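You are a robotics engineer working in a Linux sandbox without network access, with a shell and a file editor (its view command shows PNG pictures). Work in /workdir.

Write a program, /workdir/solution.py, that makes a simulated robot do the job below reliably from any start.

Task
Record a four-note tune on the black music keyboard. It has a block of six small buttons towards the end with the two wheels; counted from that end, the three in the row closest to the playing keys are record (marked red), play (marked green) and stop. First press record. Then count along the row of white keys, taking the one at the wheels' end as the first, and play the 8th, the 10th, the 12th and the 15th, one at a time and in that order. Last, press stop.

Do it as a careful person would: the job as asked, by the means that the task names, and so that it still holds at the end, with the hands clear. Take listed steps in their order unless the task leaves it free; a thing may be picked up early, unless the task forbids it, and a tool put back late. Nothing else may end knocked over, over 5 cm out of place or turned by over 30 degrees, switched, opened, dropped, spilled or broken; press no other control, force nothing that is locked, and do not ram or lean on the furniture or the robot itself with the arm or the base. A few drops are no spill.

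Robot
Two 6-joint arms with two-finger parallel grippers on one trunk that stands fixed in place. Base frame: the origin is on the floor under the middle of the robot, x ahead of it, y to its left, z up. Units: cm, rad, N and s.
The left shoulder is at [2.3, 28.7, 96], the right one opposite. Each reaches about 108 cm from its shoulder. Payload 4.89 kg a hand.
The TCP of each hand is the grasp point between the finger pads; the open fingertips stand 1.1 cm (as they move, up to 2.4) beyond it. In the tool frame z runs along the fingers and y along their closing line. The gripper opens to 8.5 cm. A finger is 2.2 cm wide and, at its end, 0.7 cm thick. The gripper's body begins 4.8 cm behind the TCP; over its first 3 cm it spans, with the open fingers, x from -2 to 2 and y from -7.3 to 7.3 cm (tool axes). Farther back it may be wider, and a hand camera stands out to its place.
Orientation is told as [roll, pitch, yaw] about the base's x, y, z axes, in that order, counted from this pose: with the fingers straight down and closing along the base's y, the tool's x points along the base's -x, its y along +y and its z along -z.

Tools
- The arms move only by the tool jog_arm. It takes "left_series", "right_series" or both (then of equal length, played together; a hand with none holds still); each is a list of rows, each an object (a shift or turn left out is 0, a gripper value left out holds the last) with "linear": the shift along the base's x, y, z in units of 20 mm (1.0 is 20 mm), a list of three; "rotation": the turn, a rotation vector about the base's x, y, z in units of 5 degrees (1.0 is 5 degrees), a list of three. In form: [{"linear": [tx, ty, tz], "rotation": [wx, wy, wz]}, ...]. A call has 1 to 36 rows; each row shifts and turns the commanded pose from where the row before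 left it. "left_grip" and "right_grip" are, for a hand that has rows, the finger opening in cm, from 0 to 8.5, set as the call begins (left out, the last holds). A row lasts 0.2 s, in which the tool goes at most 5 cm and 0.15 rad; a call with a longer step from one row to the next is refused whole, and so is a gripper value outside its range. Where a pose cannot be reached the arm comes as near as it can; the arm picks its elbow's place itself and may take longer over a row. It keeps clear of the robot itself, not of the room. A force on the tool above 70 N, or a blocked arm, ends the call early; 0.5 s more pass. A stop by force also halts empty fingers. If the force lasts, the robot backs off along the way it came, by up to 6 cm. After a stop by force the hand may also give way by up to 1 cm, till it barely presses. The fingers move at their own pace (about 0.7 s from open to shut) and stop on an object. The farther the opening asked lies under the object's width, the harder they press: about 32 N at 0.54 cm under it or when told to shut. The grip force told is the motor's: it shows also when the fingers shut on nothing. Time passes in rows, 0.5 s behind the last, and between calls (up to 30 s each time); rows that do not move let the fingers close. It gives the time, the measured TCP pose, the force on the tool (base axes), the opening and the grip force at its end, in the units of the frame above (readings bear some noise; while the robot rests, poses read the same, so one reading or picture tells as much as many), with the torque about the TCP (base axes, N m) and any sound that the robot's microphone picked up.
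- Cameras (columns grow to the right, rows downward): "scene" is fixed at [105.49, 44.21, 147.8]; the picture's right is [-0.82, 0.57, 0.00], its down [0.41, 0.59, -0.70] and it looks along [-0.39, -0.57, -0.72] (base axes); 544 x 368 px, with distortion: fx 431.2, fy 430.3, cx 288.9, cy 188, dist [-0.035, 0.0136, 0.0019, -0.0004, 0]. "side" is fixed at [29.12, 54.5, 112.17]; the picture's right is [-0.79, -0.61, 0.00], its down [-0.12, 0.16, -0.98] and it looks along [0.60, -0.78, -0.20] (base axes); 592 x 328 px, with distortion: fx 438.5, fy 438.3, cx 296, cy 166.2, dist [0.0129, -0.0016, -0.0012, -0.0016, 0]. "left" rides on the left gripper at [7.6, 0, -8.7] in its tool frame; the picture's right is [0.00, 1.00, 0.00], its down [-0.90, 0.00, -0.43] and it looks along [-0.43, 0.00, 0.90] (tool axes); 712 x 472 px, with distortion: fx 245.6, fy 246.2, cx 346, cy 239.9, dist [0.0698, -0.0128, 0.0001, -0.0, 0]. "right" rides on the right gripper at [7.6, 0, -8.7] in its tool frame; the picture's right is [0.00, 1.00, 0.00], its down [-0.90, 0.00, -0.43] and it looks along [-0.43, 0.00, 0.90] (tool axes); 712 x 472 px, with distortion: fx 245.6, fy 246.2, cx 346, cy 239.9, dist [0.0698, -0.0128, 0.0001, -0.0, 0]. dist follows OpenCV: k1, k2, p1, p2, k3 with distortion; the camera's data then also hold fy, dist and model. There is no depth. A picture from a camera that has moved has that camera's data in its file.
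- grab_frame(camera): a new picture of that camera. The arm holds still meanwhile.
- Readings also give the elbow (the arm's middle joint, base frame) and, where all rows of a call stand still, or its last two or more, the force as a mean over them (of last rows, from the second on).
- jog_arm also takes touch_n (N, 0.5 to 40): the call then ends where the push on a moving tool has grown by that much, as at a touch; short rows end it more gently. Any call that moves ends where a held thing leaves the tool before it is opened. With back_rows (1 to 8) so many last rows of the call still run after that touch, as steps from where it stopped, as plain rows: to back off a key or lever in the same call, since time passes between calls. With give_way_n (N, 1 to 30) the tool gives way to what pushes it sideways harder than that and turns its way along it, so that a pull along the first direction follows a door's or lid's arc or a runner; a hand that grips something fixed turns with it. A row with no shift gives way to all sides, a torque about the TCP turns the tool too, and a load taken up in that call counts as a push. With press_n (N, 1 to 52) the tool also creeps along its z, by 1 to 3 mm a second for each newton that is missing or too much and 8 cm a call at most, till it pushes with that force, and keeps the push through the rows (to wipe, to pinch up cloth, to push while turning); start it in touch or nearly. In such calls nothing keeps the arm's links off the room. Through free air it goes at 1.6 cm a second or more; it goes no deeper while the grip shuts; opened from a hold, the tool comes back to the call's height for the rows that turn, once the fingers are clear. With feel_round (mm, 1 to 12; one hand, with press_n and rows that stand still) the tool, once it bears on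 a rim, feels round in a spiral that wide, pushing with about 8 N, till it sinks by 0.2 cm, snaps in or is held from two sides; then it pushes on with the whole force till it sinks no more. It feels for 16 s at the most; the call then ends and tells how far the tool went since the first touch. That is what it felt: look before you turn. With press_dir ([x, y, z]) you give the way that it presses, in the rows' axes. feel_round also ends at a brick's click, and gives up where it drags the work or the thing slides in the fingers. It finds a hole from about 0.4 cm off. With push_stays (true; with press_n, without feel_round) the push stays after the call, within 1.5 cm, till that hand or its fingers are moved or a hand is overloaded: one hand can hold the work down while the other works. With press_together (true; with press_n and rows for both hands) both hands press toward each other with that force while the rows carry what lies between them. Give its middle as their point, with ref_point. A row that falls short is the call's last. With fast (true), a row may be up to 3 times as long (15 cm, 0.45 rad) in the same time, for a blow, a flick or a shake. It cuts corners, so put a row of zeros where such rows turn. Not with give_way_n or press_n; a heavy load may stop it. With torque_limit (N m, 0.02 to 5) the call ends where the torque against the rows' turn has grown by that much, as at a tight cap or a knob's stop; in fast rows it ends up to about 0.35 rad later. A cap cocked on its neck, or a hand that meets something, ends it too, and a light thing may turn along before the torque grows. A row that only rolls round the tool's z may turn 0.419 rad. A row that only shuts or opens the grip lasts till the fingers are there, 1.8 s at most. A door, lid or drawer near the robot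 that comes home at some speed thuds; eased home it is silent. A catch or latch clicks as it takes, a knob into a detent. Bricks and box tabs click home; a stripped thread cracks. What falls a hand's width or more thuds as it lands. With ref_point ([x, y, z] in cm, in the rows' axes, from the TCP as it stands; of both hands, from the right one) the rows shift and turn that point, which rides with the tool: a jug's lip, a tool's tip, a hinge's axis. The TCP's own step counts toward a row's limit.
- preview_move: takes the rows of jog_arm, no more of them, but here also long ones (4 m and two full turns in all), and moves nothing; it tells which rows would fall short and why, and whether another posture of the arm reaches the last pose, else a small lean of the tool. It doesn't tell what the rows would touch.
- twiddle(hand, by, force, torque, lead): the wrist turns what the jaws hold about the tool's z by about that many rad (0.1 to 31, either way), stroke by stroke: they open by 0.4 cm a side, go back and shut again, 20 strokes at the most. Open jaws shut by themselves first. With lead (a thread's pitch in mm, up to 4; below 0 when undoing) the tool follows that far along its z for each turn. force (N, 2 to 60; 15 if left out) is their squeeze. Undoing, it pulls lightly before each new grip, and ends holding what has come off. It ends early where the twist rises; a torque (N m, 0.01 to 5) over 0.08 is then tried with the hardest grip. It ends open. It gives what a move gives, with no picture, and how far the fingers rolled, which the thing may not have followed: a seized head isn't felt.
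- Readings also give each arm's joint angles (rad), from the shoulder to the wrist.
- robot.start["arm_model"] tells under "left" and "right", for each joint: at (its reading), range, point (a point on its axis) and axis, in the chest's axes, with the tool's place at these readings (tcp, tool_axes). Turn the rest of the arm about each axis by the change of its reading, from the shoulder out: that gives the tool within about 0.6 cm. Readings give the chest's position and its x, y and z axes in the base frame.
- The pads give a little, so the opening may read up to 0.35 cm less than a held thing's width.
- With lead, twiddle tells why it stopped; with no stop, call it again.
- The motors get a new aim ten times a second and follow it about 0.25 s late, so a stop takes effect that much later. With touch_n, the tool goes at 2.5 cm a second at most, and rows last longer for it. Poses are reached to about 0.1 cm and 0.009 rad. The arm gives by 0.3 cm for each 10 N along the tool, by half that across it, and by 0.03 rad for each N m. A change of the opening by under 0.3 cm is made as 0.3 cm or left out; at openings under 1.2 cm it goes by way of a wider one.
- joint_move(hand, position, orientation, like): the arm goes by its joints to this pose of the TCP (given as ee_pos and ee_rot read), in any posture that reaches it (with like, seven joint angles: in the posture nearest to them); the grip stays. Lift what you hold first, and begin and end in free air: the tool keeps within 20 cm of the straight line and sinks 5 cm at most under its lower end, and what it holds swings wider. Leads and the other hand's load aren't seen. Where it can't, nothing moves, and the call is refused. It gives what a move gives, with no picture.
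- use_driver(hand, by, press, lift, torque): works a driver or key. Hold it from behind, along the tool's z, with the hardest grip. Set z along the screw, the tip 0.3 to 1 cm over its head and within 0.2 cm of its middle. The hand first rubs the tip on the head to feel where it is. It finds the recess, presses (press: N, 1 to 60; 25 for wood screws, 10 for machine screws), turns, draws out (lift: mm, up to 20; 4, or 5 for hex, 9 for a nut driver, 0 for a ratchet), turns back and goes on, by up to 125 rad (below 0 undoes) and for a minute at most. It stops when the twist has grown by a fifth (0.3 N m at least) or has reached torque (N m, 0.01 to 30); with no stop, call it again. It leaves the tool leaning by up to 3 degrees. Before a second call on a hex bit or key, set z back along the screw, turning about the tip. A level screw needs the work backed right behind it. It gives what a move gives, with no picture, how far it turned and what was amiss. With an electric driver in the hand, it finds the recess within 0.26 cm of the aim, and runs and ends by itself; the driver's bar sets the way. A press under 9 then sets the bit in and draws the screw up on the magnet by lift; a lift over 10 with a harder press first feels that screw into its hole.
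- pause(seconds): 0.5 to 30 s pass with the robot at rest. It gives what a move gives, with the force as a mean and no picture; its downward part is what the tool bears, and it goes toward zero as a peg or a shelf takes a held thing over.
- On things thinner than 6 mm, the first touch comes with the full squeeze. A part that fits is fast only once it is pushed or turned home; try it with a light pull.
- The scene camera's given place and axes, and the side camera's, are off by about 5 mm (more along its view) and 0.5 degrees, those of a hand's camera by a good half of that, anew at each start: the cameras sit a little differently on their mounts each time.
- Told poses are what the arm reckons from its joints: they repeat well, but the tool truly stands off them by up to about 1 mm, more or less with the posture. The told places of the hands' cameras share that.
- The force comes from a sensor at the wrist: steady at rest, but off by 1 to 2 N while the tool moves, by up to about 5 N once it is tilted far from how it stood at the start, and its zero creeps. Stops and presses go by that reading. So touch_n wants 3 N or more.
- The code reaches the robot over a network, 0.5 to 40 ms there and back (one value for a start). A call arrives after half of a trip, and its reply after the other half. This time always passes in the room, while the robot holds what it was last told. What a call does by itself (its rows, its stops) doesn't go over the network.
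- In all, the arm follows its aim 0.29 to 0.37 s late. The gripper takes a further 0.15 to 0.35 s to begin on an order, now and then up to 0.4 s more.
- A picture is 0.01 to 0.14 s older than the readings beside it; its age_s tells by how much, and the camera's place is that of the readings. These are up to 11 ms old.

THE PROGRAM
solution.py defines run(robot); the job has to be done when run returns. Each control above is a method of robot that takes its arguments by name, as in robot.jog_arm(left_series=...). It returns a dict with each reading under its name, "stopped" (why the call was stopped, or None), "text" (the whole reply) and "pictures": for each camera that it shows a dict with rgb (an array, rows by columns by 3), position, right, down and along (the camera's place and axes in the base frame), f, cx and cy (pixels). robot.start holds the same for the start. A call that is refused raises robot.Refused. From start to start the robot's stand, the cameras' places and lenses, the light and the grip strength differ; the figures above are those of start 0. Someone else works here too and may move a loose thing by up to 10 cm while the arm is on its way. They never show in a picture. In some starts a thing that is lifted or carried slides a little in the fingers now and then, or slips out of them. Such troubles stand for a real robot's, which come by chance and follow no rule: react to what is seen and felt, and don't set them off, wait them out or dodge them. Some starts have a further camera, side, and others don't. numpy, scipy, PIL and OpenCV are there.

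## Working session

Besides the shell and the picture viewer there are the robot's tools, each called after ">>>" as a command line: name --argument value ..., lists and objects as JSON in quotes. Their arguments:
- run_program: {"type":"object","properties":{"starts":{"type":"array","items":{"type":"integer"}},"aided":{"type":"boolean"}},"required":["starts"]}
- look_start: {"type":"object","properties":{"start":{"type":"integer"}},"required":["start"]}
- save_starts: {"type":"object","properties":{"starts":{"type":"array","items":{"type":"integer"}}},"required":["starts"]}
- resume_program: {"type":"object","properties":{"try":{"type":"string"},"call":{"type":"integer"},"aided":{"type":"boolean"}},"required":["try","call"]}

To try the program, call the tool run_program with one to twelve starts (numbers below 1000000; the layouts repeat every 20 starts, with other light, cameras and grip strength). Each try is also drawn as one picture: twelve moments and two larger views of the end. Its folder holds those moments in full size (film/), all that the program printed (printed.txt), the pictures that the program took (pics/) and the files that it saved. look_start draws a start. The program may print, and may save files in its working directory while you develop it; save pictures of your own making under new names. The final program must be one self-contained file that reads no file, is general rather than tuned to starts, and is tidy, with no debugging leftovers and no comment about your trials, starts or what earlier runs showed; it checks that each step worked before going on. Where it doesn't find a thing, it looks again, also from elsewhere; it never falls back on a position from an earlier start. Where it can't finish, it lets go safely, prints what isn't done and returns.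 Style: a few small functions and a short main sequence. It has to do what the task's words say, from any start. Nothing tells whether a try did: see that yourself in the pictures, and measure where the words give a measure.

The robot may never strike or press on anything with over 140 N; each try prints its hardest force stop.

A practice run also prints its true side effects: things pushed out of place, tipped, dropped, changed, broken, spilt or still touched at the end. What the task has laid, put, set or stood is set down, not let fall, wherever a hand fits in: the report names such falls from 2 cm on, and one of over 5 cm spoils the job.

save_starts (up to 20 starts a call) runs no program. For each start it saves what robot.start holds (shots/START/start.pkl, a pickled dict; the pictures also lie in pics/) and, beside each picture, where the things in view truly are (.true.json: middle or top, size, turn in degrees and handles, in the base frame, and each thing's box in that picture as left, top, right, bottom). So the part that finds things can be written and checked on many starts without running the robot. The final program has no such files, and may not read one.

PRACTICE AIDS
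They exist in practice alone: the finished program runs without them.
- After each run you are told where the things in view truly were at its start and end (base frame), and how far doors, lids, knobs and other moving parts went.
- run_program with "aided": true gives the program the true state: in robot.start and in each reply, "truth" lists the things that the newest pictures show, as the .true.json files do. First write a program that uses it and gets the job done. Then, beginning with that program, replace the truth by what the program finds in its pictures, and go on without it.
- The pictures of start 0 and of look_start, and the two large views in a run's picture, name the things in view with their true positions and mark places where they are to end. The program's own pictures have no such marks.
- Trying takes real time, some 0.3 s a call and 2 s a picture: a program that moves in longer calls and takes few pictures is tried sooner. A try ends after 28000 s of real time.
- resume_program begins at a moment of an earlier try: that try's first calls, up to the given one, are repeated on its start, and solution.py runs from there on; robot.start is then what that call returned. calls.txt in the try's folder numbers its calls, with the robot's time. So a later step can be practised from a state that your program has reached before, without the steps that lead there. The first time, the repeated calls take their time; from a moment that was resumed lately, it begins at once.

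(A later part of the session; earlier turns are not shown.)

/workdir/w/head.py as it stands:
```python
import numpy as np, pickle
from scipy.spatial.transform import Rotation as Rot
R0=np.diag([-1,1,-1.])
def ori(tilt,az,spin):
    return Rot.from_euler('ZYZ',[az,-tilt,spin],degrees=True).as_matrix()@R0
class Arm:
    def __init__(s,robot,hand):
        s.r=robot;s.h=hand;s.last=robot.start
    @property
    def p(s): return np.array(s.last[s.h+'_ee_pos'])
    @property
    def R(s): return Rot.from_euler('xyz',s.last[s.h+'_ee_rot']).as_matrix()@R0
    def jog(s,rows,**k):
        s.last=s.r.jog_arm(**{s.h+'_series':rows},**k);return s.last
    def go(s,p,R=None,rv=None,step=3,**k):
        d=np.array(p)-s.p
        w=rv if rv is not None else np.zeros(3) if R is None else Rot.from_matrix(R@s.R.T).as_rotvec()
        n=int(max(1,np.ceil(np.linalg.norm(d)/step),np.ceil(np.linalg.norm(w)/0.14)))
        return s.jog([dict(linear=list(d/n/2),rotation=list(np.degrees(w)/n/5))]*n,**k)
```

View /workdir/w/a.png

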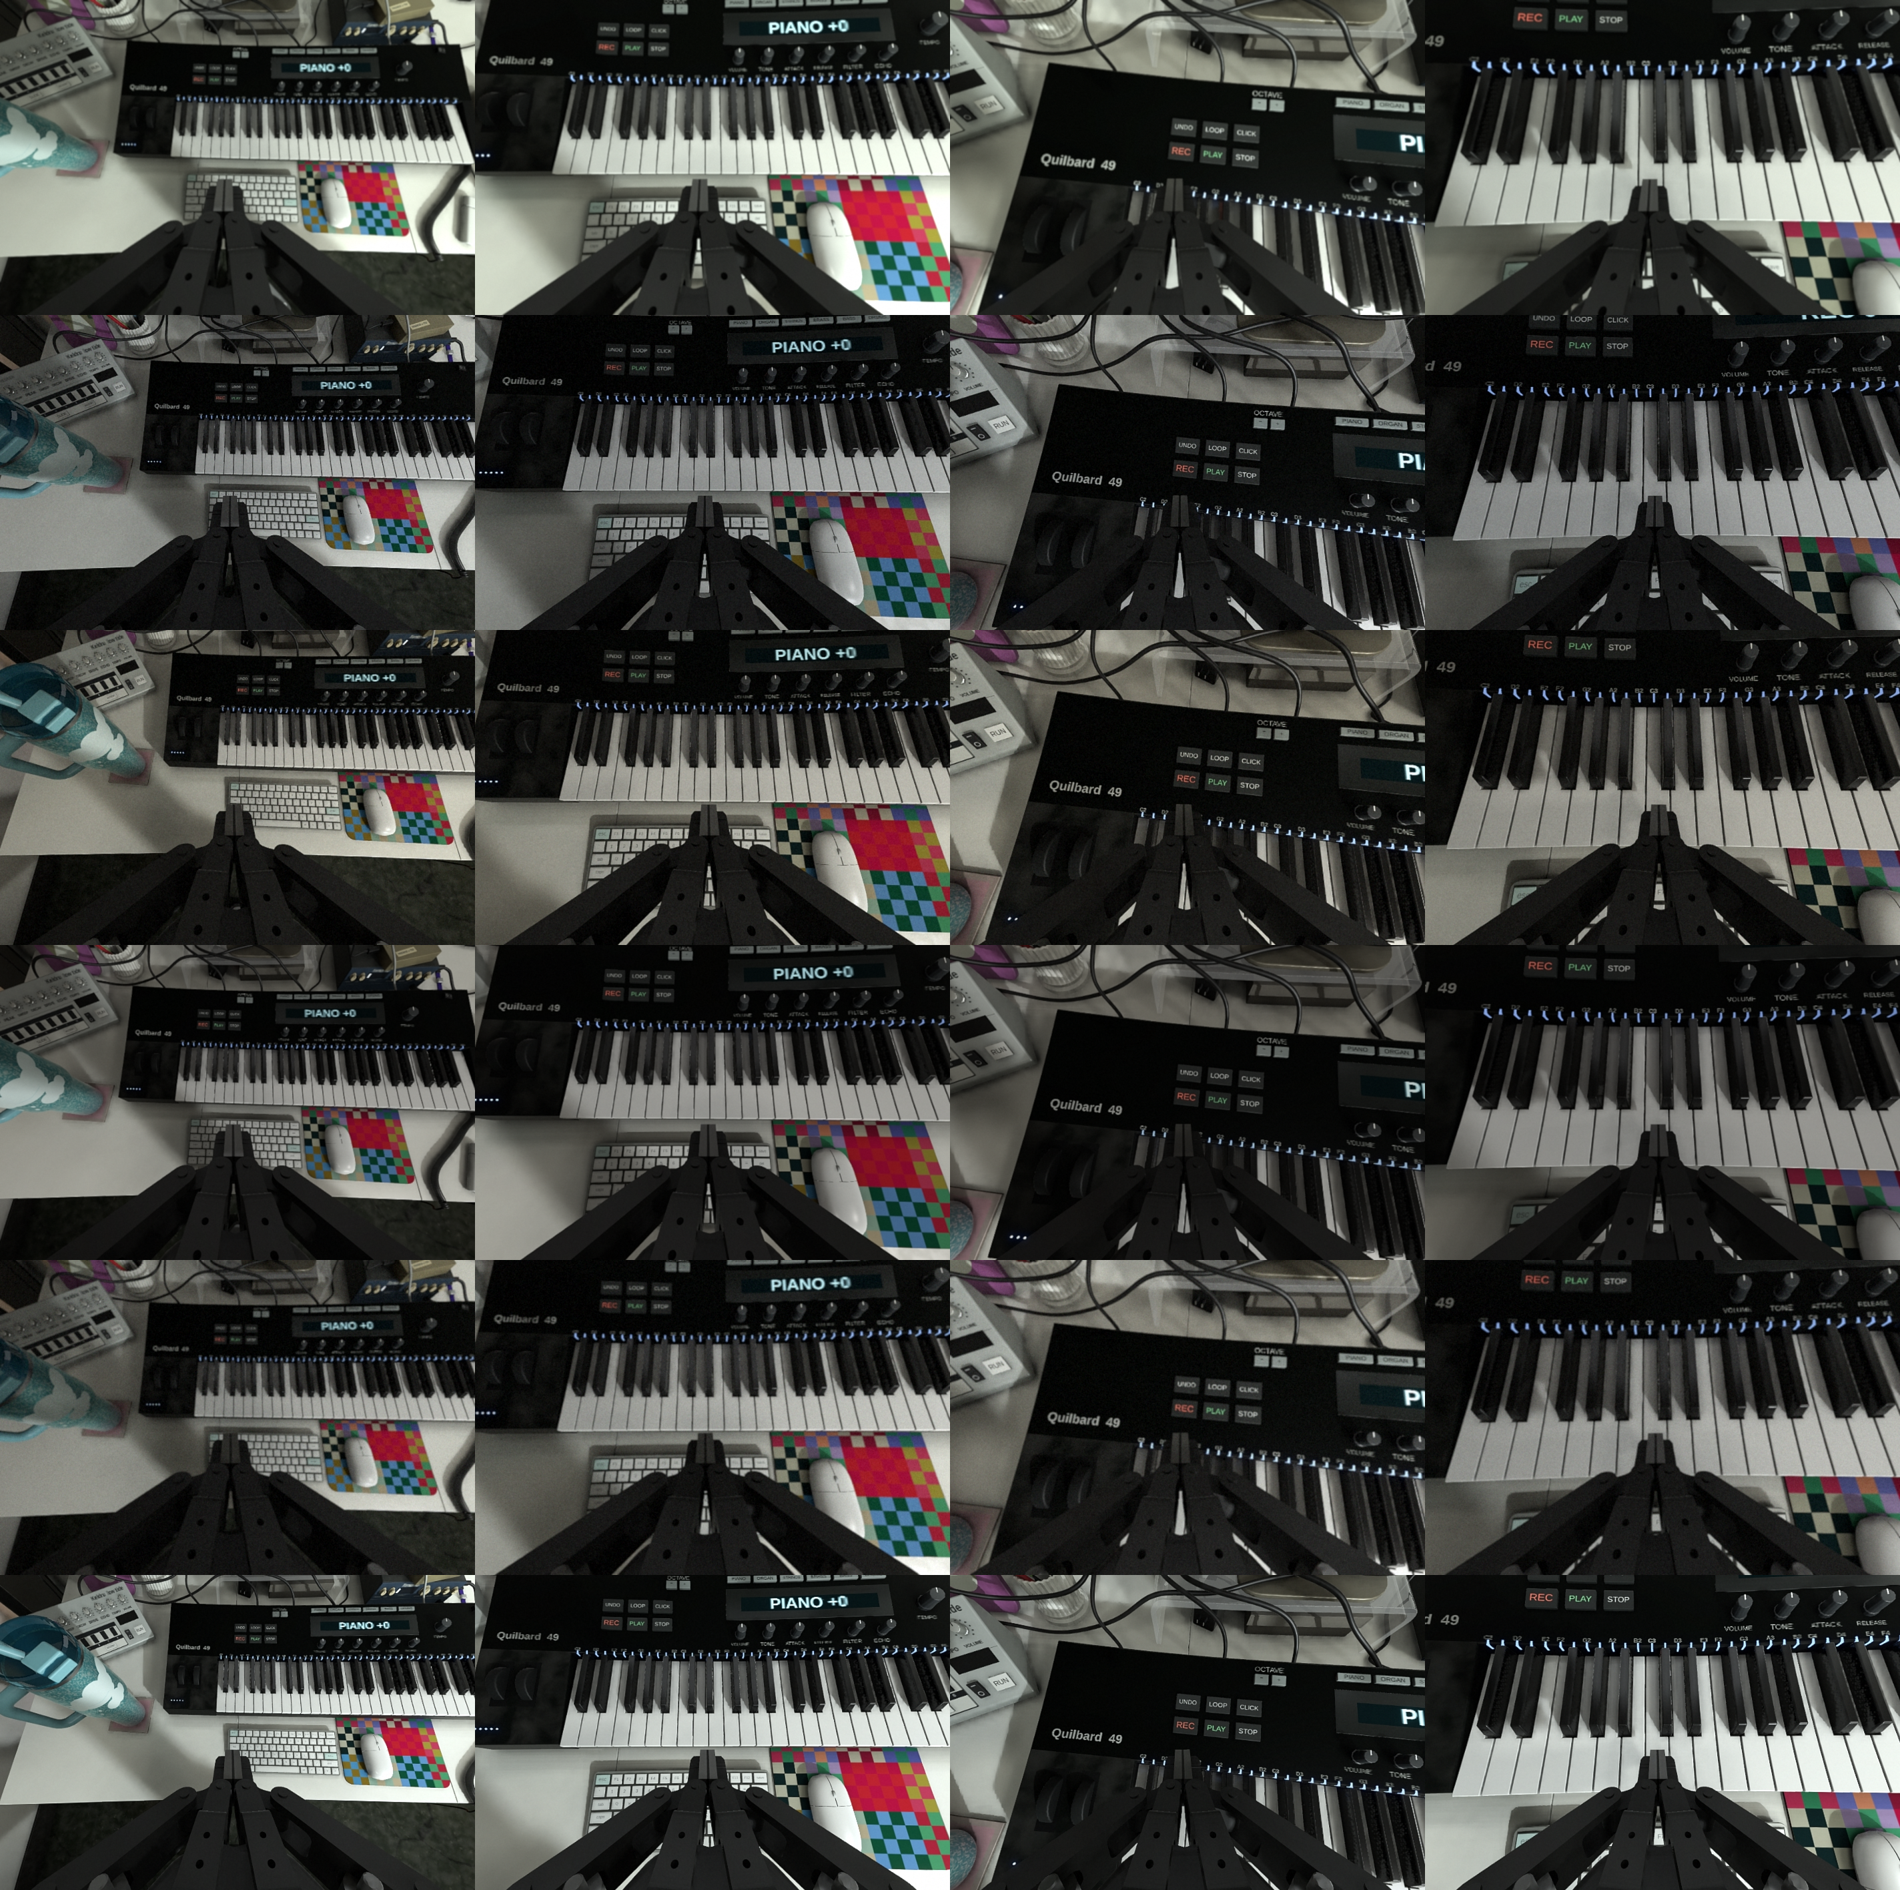

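View /workdir/w/b.png

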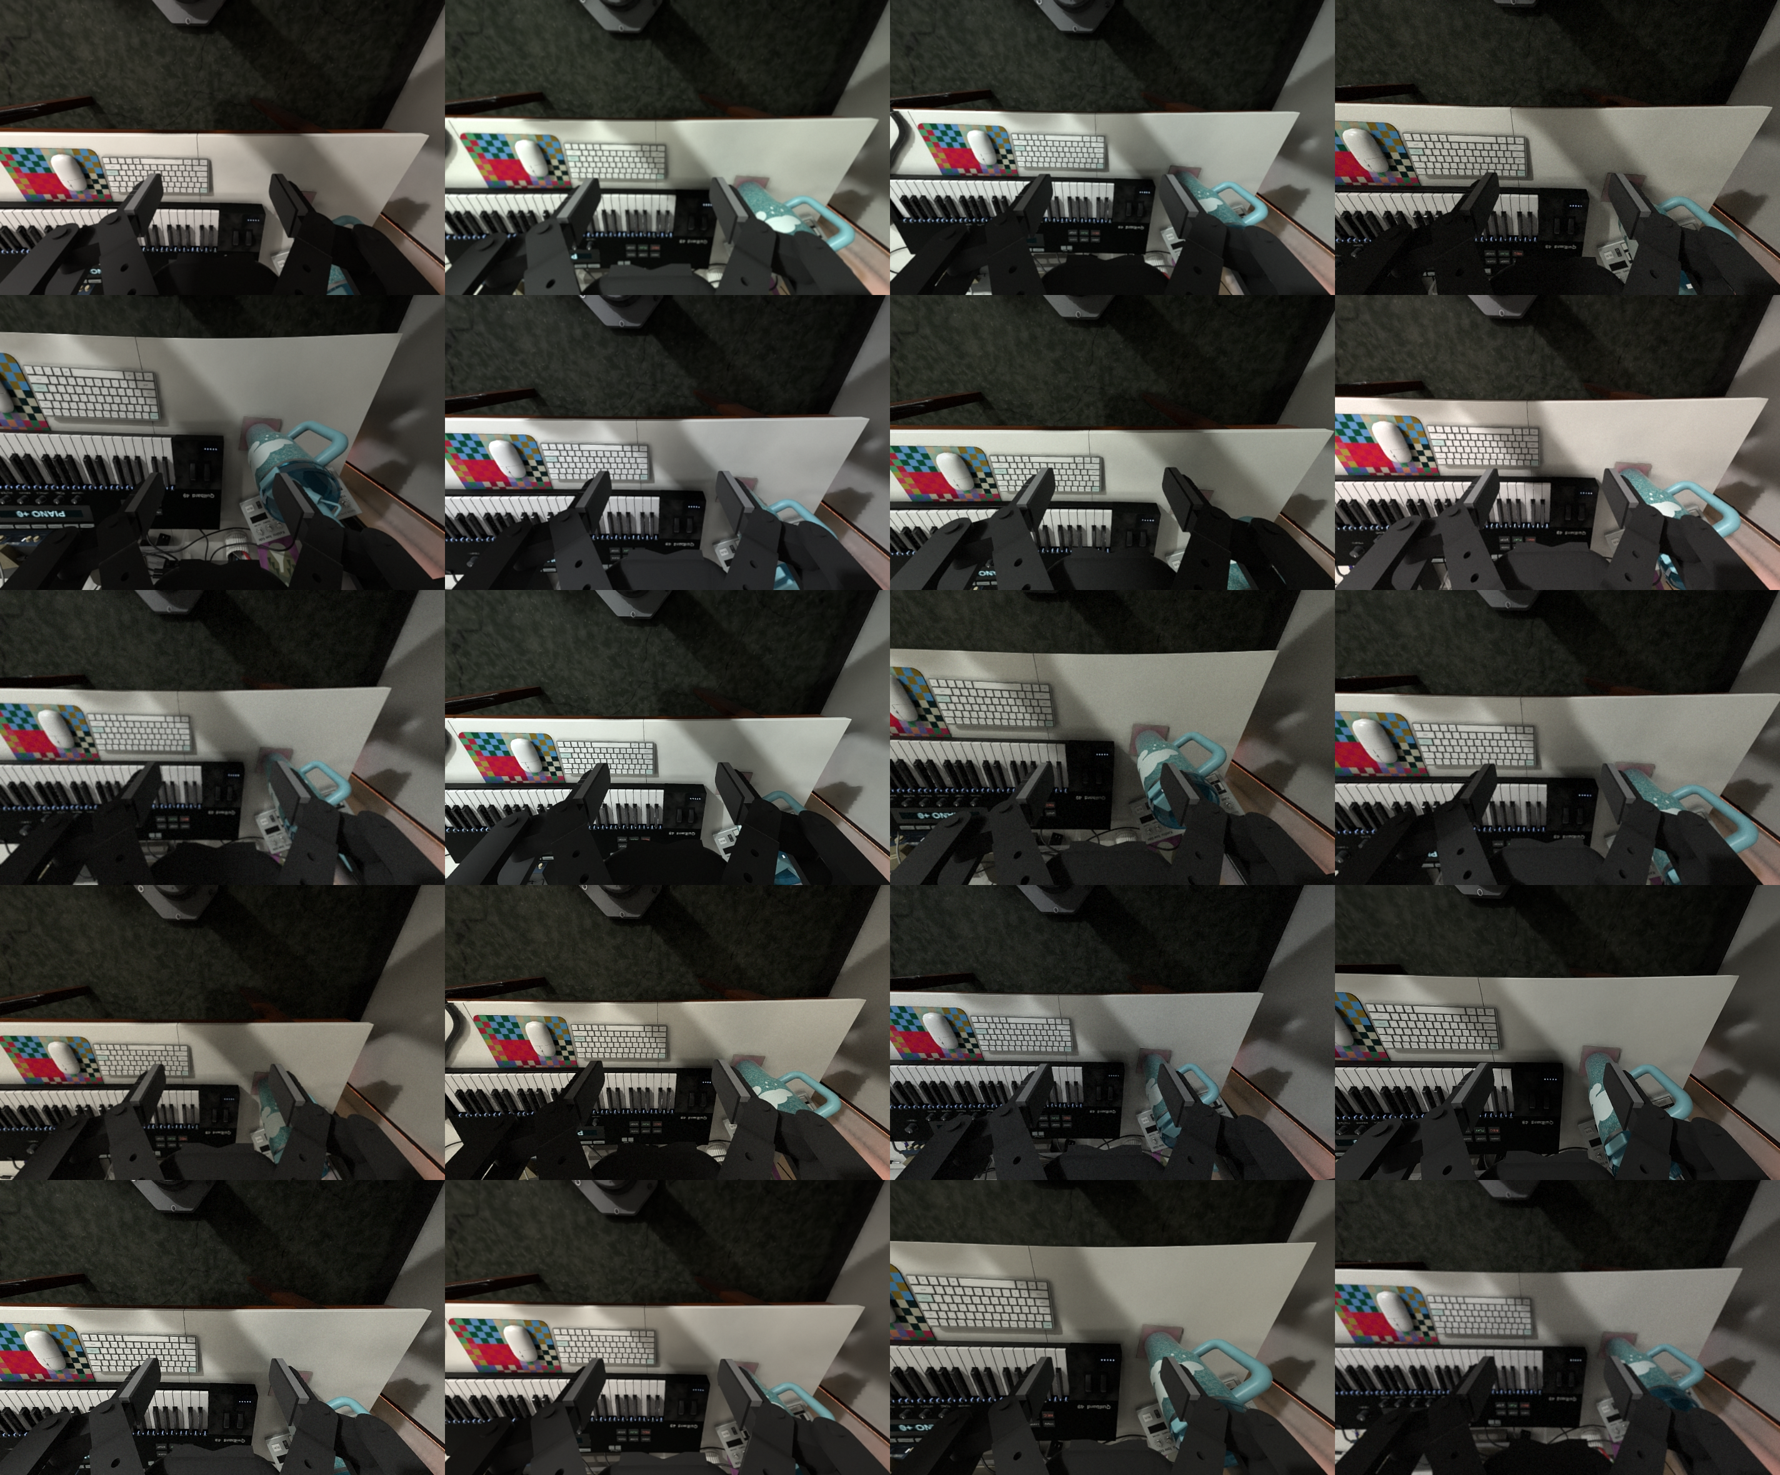

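```bash
cd /workdir; cat > w/v1.py <<'E'
import glob,numpy as np,cv2,pickle
from PIL import Image
D=[pickle.load(open(f,'rb')) for f in sorted(glob.glob('runs/006_*/log.pkl'))]
L=[d[0] for d in D]
Image.fromarray(np.hstack([np.vstack([p['rgb'][10:90,370:670] for t,p,_ in l if t=='over']) for l in L])).save('w/b.png')
def view(pic,o,a,b,ra,rb,res):
    A,B=np.meshgrid(np.arange(*ra,res),np.arange(*rb,res))
    P=o+A[...,None]*a+B[...,None]*b-pic['position']
    C=P@np.array([pic['right'],pic['down'],pic['along']]).T
    K=np.array([[pic['f'],0,pic['cx']],[0,pic['fy'],pic['cy']],[0,0,1]])
    uv=cv2.projectPoints(C.reshape(-1,3),np.zeros(3),np.zeros(3),K,pic['dist'])[0].reshape(*A.shape,2).astype('float32')
    return cv2.remap(pic['rgb'],uv,None,cv2.INTER_LINEAR)
ims=[]
for l,T in (D[0],D[4]):
    c3=np.array(T['C3 piano key']['handles'][0]);c4=np.array(T['C4 piano key']['handles'][0])
    u=np.array([-0.028,-1,0]);v=np.array([1,-0.028,0])
    o=c3-7.5*2.35*u
    for i in (0,1):
        im=view(l[i][1],o,u,-v,(-15,70),(-30,8),0.1).copy()
        for k in range(0,70,5): cv2.line(im,(150+k*10,370),(150+k*10,380),(255,0,0))
        for k in range(-5,30,5): cv2.line(im,(0,300-k*10),(20,300-k*10),(255,0,0))
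        ims.append(im)
    print(l[0][1]['f'],l[0][1]['cx'],l[0][1]['dist'])
Image.fromarray(np.vstack([np.hstack(ims[:2]),np.hstack(ims[2:])])).save('w/a.png')
E
python3 w/v1.py
```

```text
245.6 346.0 [ 0.0698 -0.0128  0.0001 -0.      0.    ]
245.6 346.0 [ 0.0698 -0.0128  0.0001 -0.      0.    ]
```

View /workdir/w/a.png

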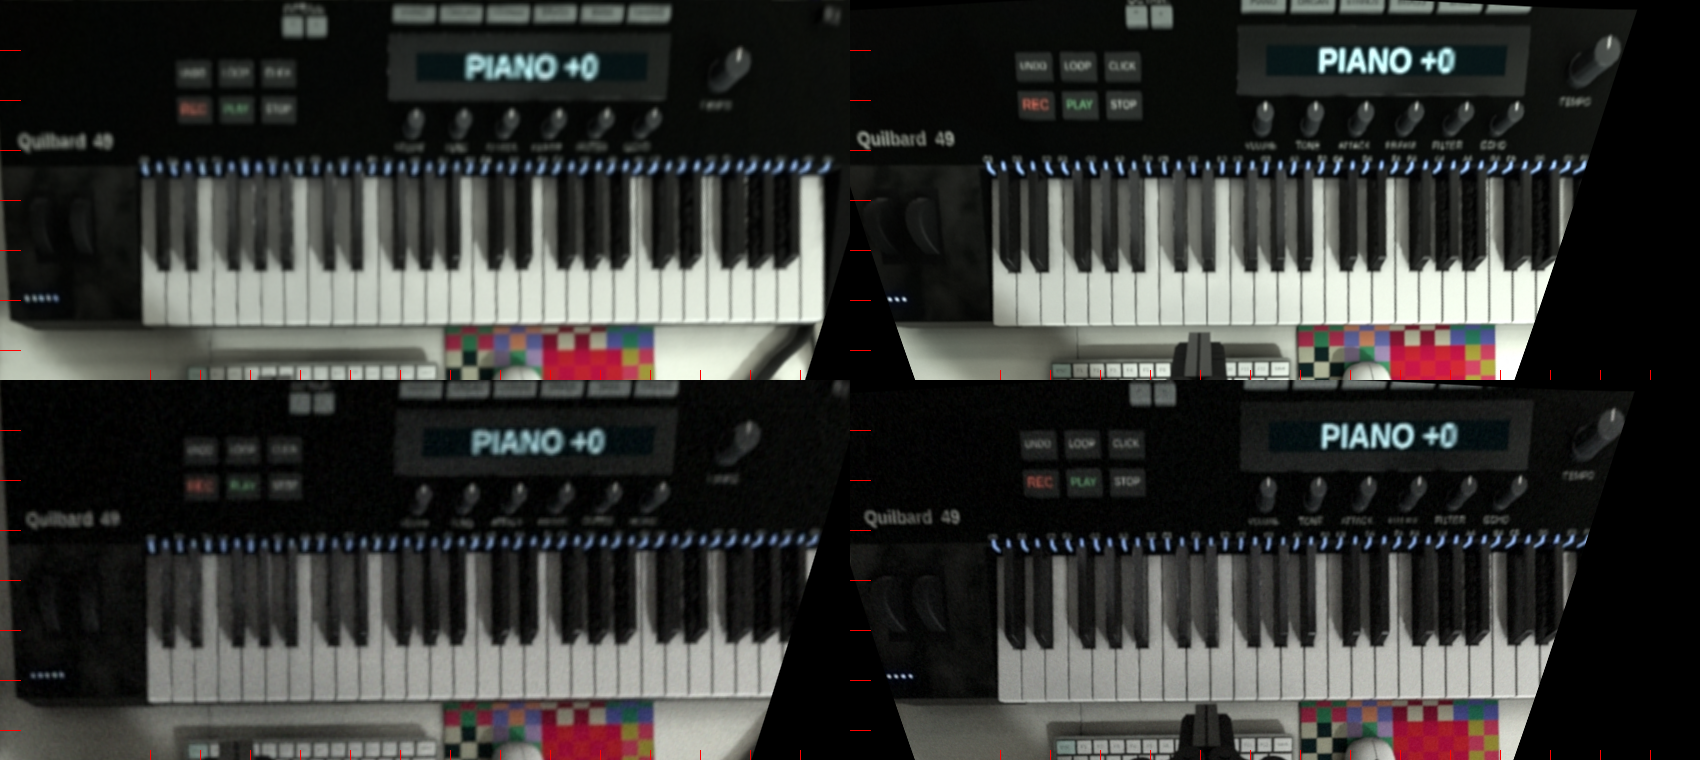

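View /workdir/w/b.png

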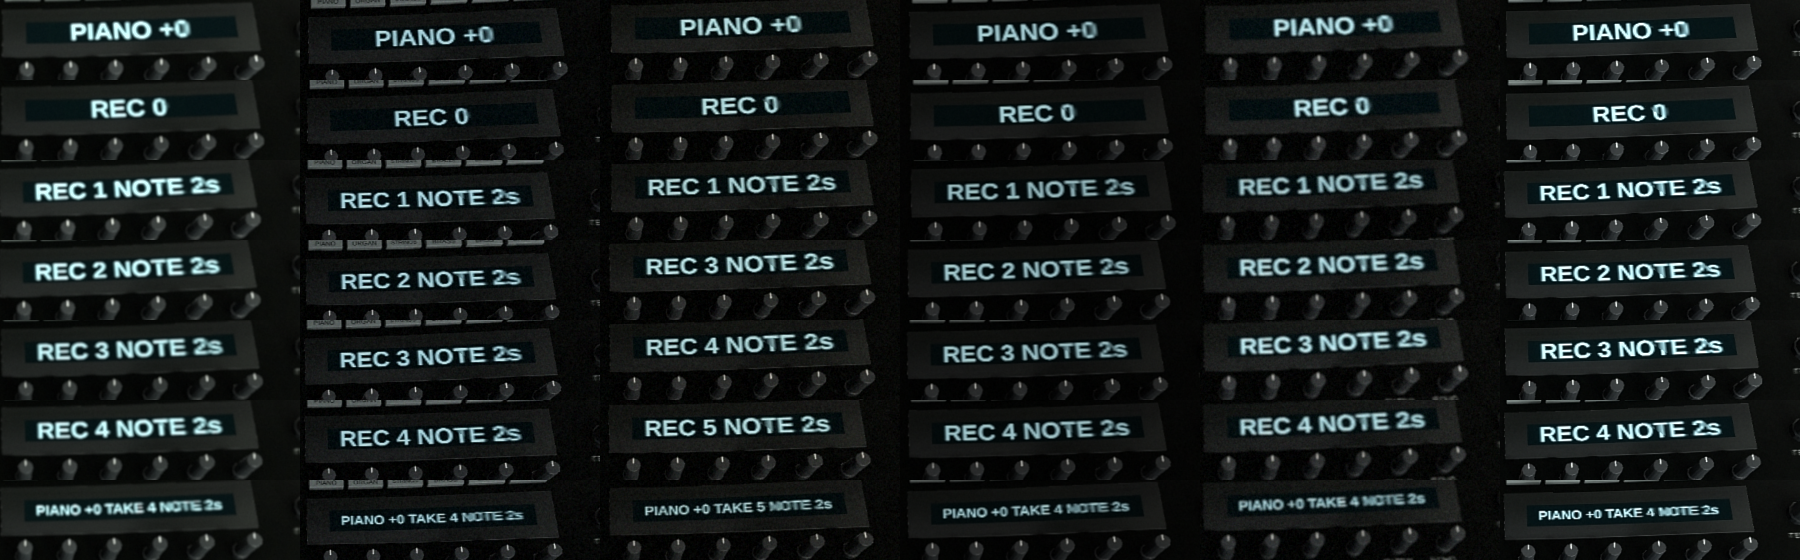

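```bash
cd /workdir; sed -n 12,36p runs/006_start3/calls.txt; cat > solution.py <<'E'
def run(robot):
    print(robot.start['text'])
    robot.grab_frame(camera='scene');robot.grab_frame(camera='left')
E
```

```text
12 19.1 s jog_arm
13 24.3 s jog_arm
14 25.4 s jog_arm
15 29.1 s jog_arm
16 29.1 s grab_frame
17 30.5 s jog_arm
18 32.3 s jog_arm
19 32.4 s grab_frame
20 33.3 s jog_arm
21 39.8 s jog_arm
22 40.9 s jog_arm
23 42.2 s jog_arm
24 42.3 s grab_frame
25 43.6 s jog_arm
26 44.5 s jog_arm
27 44.6 s grab_frame
28 45.5 s jog_arm
29 51.9 s jog_arm
30 53.0 s jog_arm
31 54.3 s jog_arm
32 54.3 s grab_frame
33 55.9 s jog_arm
34 56.8 s jog_arm
35 56.8 s grab_frame
36 57.8 s jog_arm
```

>>> resume_program --try "runs/006_start3" --call 29

```text
start 3: the program ran to its end; ended at 52 s after 2 calls; force stops 0; side effects: note e3 is still touched; picture: runs/007_start3/film.png
truly, at the start (base frame, cm): keyboard record button middle [100.7, 9.4, 81.2], slid to -0.0 (shut 0.0, open 0.2); C3 piano key middle [87.0, -1.9, 79.2], turned to -0.0 degrees (shut 0.0, open 3.0); E3 piano key middle [86.9, -7.1, 79.2], turned to -0.0 degrees (shut 0.0, open 3.0); G3 piano key middle [86.6, -11.5, 79.2], turned to -0.0 degrees (shut 0.0, open 3.0); C4 piano key middle [86.5, -18.4, 79.2], turned to -0.0 degrees (shut 0.0, open 3.0); keyboard stop button middle [100.5, 1.4, 81.2], slid to -0.0 (shut 0.0, open 0.2); end of the coiled cable middle [59.6, -43.3, 75.6], turned -79.0 degrees; control key middle [67.4, 11.4, 75.6], slid to -0.0 (shut 0.0, open 0.1); fn key middle [67.3, 9.3, 75.6], slid to -0.0 (shut 0.0, open 0.1); computer mouse middle [70.4, -23.8, 76.3], turned -89.0 degrees; shift key middle [69.1, 10.4, 75.7], slid to -0.0 (shut 0.0, open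 0.1); travel mug lid middle [81.9, 38.4, 100.5], turned -90.0 degrees; menu mouse button middle [73.7, -25.0, 76.4], slid to -0.0 (shut 0.0, open 0.1); caps key middle [70.9, 10.8, 75.8], slid to -0.0 (shut 0.0, open 0.1); chequered mouse pad middle [73.4, -27.8, 75.1], turned -91.0 degrees; scroll wheel middle [73.3, -23.7, 76.6], turned to -0.0 degrees (shut 0.0, open 360.0)
truly, at the end (base frame, cm): keyboard record button middle [100.7, 9.4, 81.2], slid to -0.0 (shut 0.0, open 0.2); C3 piano key middle [87.0, -1.9, 79.2], turned to -0.0 degrees (shut 0.0, open 3.0); E3 piano key middle [86.9, -7.1, 78.5], turned to 2.8 degrees (shut 0.0, open 3.0); G3 piano key middle [86.6, -11.5, 79.2], turned to -0.0 degrees (shut 0.0, open 3.0); C4 piano key middle [86.5, -18.4, 79.2], turned to -0.0 degrees (shut 0.0, open 3.0); keyboard stop button middle [100.5, 1.4, 81.2], slid to -0.0 (shut 0.0, open 0.2); F3 piano key middle [86.7, -8.9, 79.2], turned to -0.0 degrees (shut 0.0, open 3.0); D3 piano key middle [86.9, -4.5, 79.2], turned to -0.0 degrees (shut 0.0, open 3.0); function nine key middle [75.9, -5.9, 76.1], slid to -0.0 (shut 0.0, open 0.1); function ten key middle [75.9, -7.8, 76.1], slid to -0.0 (shut 0.0, open 0.1); function eight key middle [76.0, -4.1, 76.1], slid to -0.0 (shut 0.0, open 0.1); function eleven key middle [75.8, -9.7, 76.1], slid to -0.0 (shut 0.0, open 0.1); B2 piano key middle [86.9, 0.0, 79.2], turned to -0.0 degrees (shut 0.0, open 3.0); function seven key middle [76.0, -2.2, 76.1], slid to -0.0 (shut 0.0, open 0.1); A3 piano key middle [86.5, -14.0, 79.2], turned to -0.0 degrees (shut 0.0, open 3.0); D sharp 3 piano key middle [90.4, -6.0, 79.8], turned to -0.0 degrees (shut 0.0, open 3.0)
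truly, parts that move: keyboard record button slides from 0 (shut) to 2 (open) mm: -0 at the start, -0 to 1.5 on the way, -0 at the end; C3 piano key turns from 0 (shut) to 3 (open) degrees: -0 at the start, -0 to 2.8 on the way, -0 at the end; E3 piano key turns from 0 (shut) to 3 (open) degrees: -0 at the start, -0 to 2.8 on the way, 2.8 at the end; G3 piano key turns from 0 (shut) to 3 (open) degrees: -0 at the start, -0 to -0 on the way, -0 at the end; C4 piano key turns from 0 (shut) to 3 (open) degrees: -0 at the start, -0 to -0 on the way, -0 at the end; keyboard stop button slides from 0 (shut) to 2 (open) mm: -0 at the start, -0 to -0 on the way, -0 at the end; control key slides from 0 (shut) to 1 (open) mm: -0 at the start, -0 to -0 on the way, -0 at the end; fn key slides from 0 (shut) to 1 (open) mm: -0 at the start, -0 to -0 on the way, -0 at the end
clock: 51.9
left_ee_pos: [81.55, -6.71, 81.2]
left_ee_rot: [0.007, 0.703, 3.119]
left_wrist_force: [0.7, -0.6, 2.3]
left_wrist_torque: [0.04, 0.06, 0.03]
left_opening: 0.0
left_grasp_force: 16.0
left_joint angles: [0.503, 1.04, 0.0, 1.187, 2.875, 1.868, -2.766]
left_elbow: [37.8, 23.81, 117.5]
right_ee_pos: [47.99, -44.93, 107.97]
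right_ee_rot: [-0.004, -0.001, 0.0]
right_wrist_force: [-0.3, 0.1, 0.0]
right_wrist_torque: [-0.01, -0.03, -0.01]
right_opening: 8.53
right_grasp_force: 0.1
right_joint angles: [-0.393, -0.213, 0.0, 1.922, 1.712, 1.573, -0.393]
right_elbow: [-2.01, -37.9, 137.5]
left joints allow a turn about the tool's z of: [0.175, -5.76]
chest position: [-0.01, 0.0, 96.01]
chest axes: [[1.0, 0.0, 0.0], [0.0, 1.0, 0.0], [0.0, 0.0, 1.0]]
heard: click
stopped in row 29 (left hand): the force on the tool changed by as much as was asked; the commanded pose now lies on the row's line, as far along as the tool got
```

```bash
cd /workdir; ls runs/007_start3/pics; python3 -c "
import glob,numpy as np,cv2
from PIL import Image
a=np.array(Image.open(sorted(glob.glob('runs/007_start3/pics/*_scene.png'))[-1]).convert('RGB'))
b=np.array(Image.open(sorted(glob.glob('runs/007_start3/pics/*_left.png'))[-1]).convert('RGB'))
c=np.array(Image.open('runs/006_start3/pics/'+sorted(f for f in __import__('os').listdir('runs/006_start3/pics') if f.endswith('left.png'))[7]).convert('RGB'))
r=lambda x:cv2.resize(x,(800,600),interpolation=cv2.INTER_CUBIC)
Image.fromarray(np.vstack([np.hstack([r(np.rot90(a[130:330,50:200],-1)),r(b[200:350,250:450])]),np.hstack([r(c),r(c[200:350,250:450])])])).save('w/a.png')
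"
```

```text
038_scene.json
038_scene.png
039_left.json
039_left.png
```

View /workdir/w/a.png

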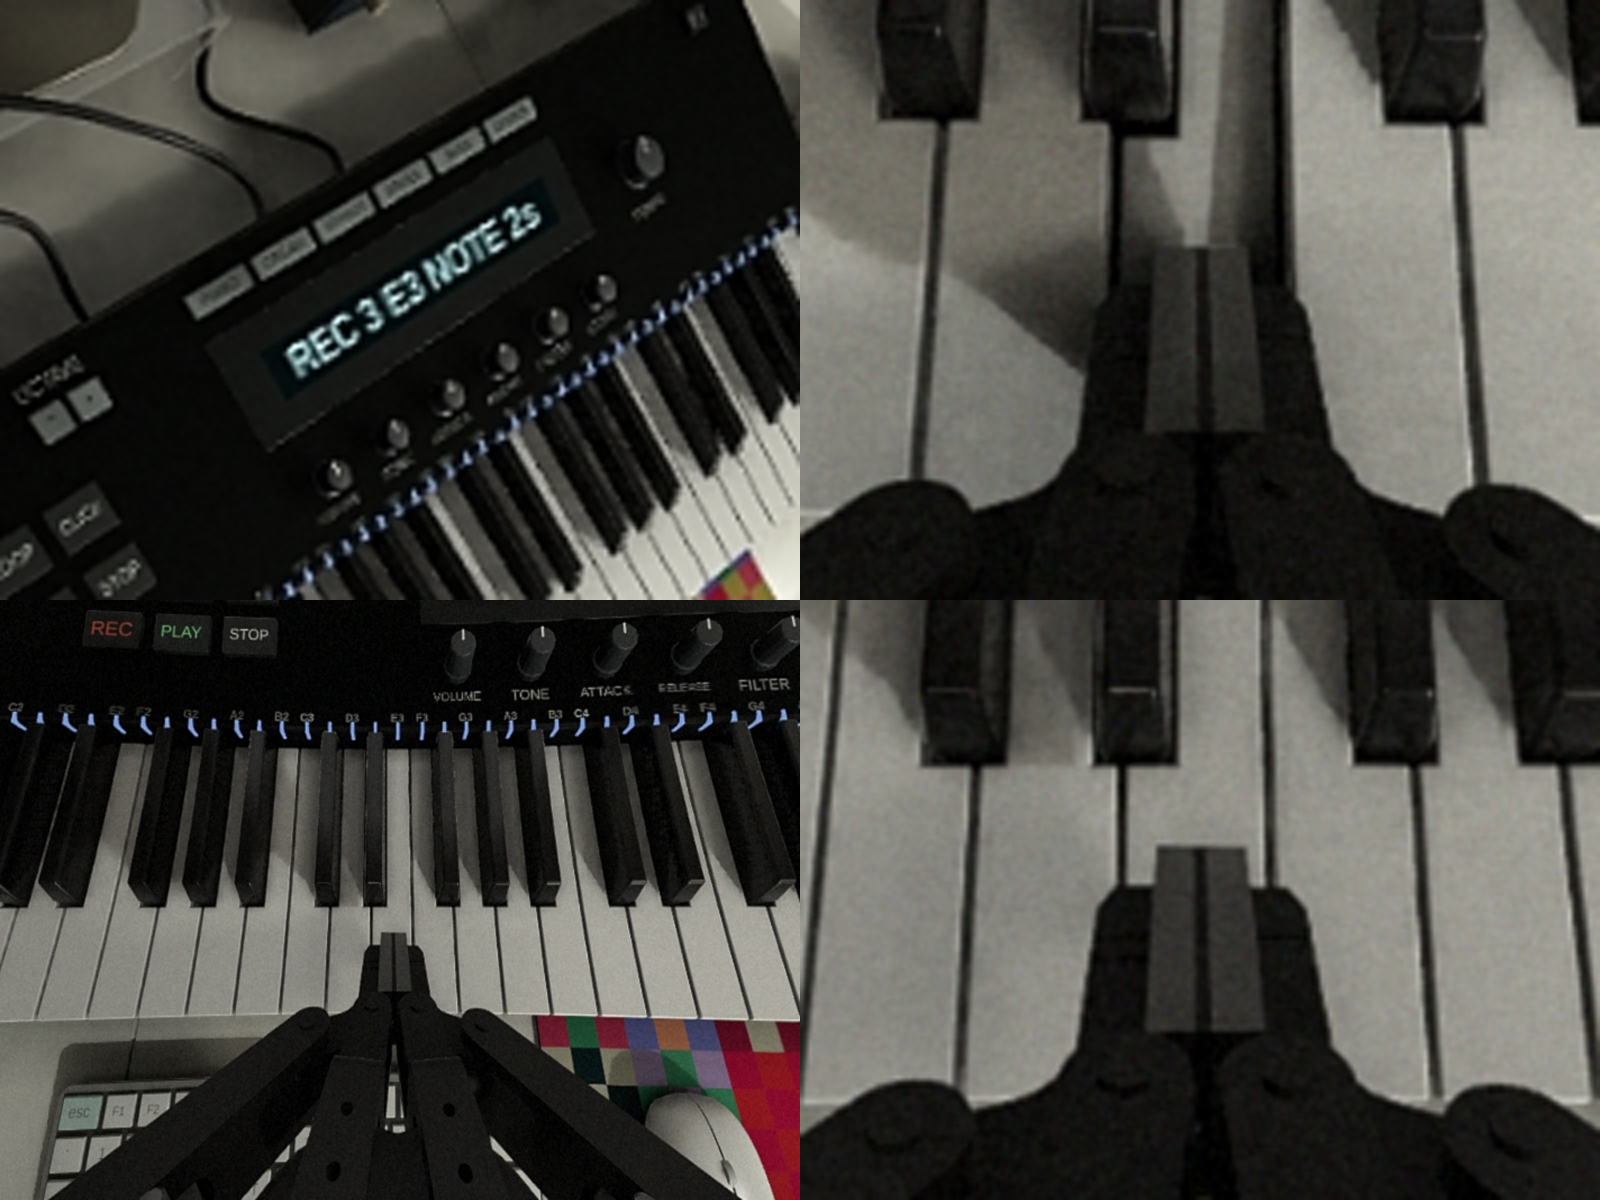

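```bash
cd /workdir; cat w/head.py > solution.py; cat >> solution.py <<'E'
def run(robot):
    import cv2
    T={t['name']:t for t in robot.start['truth']}
    b=Arm(robot,'right');b.go([48,-45,108])
    a=Arm(robot,'left');a.last=b.last
    a.go([56,12,110],left_grip=0)
    a.go([56,12,110],rv=np.array([0,0,np.radians(-175)]))
    a.go([65,12,106],ori(40,0,180))
    R=ori(40,-1.7,180)
    H=lambda n:np.array(T[n]['handles'][0])
    c3=H('C3 piano key');c4=H('C4 piano key');u=(c4-c3)/7
    strips=[]
    def over():
        a.go(c3+[-7,-3,12],R);strips.append(robot.grab_frame(camera='left')['pictures']['left']['rgb'][10:90,370:670])
    over()
    t=H('keyboard record button')+[-0.7,0,2.5];Rr=ori(40,5,180)
    a.go(t+[0,0,4],Rr);a.go(t+[0,0,1],Rr);a.jog([dict(linear=[0,0,-0.05])]*36,touch_n=6);a.go(a.p+[0,0,6]);over()
    rng=np.random.default_rng(0)
    for step,n in [(0.05,15),(0.1,20),(0.25,20),(0.5,20)]:
        t=c3+u+[-1.2,0,2.5];a.go(t+[0,0,3],R);out=[]
        for i in range(n):
            h=0.3+rng.random()*0.3+step*2
            a.go(t+[0,0,h],R,step=1)
            r=a.jog([dict(linear=[0,0,-step/2])]*min(36,int((h+1.8)/step)),touch_n=5)
            out.append((round(a.p[2]-t[2],2),r['left_wrist_force'][2],r.get('heard')))
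        print(step,out)
        a.go(t+[0,0,4],R);over()
    cv2.imwrite('strips.png',np.vstack(strips)[...,::-1])
E
```

```text
(no output)
```

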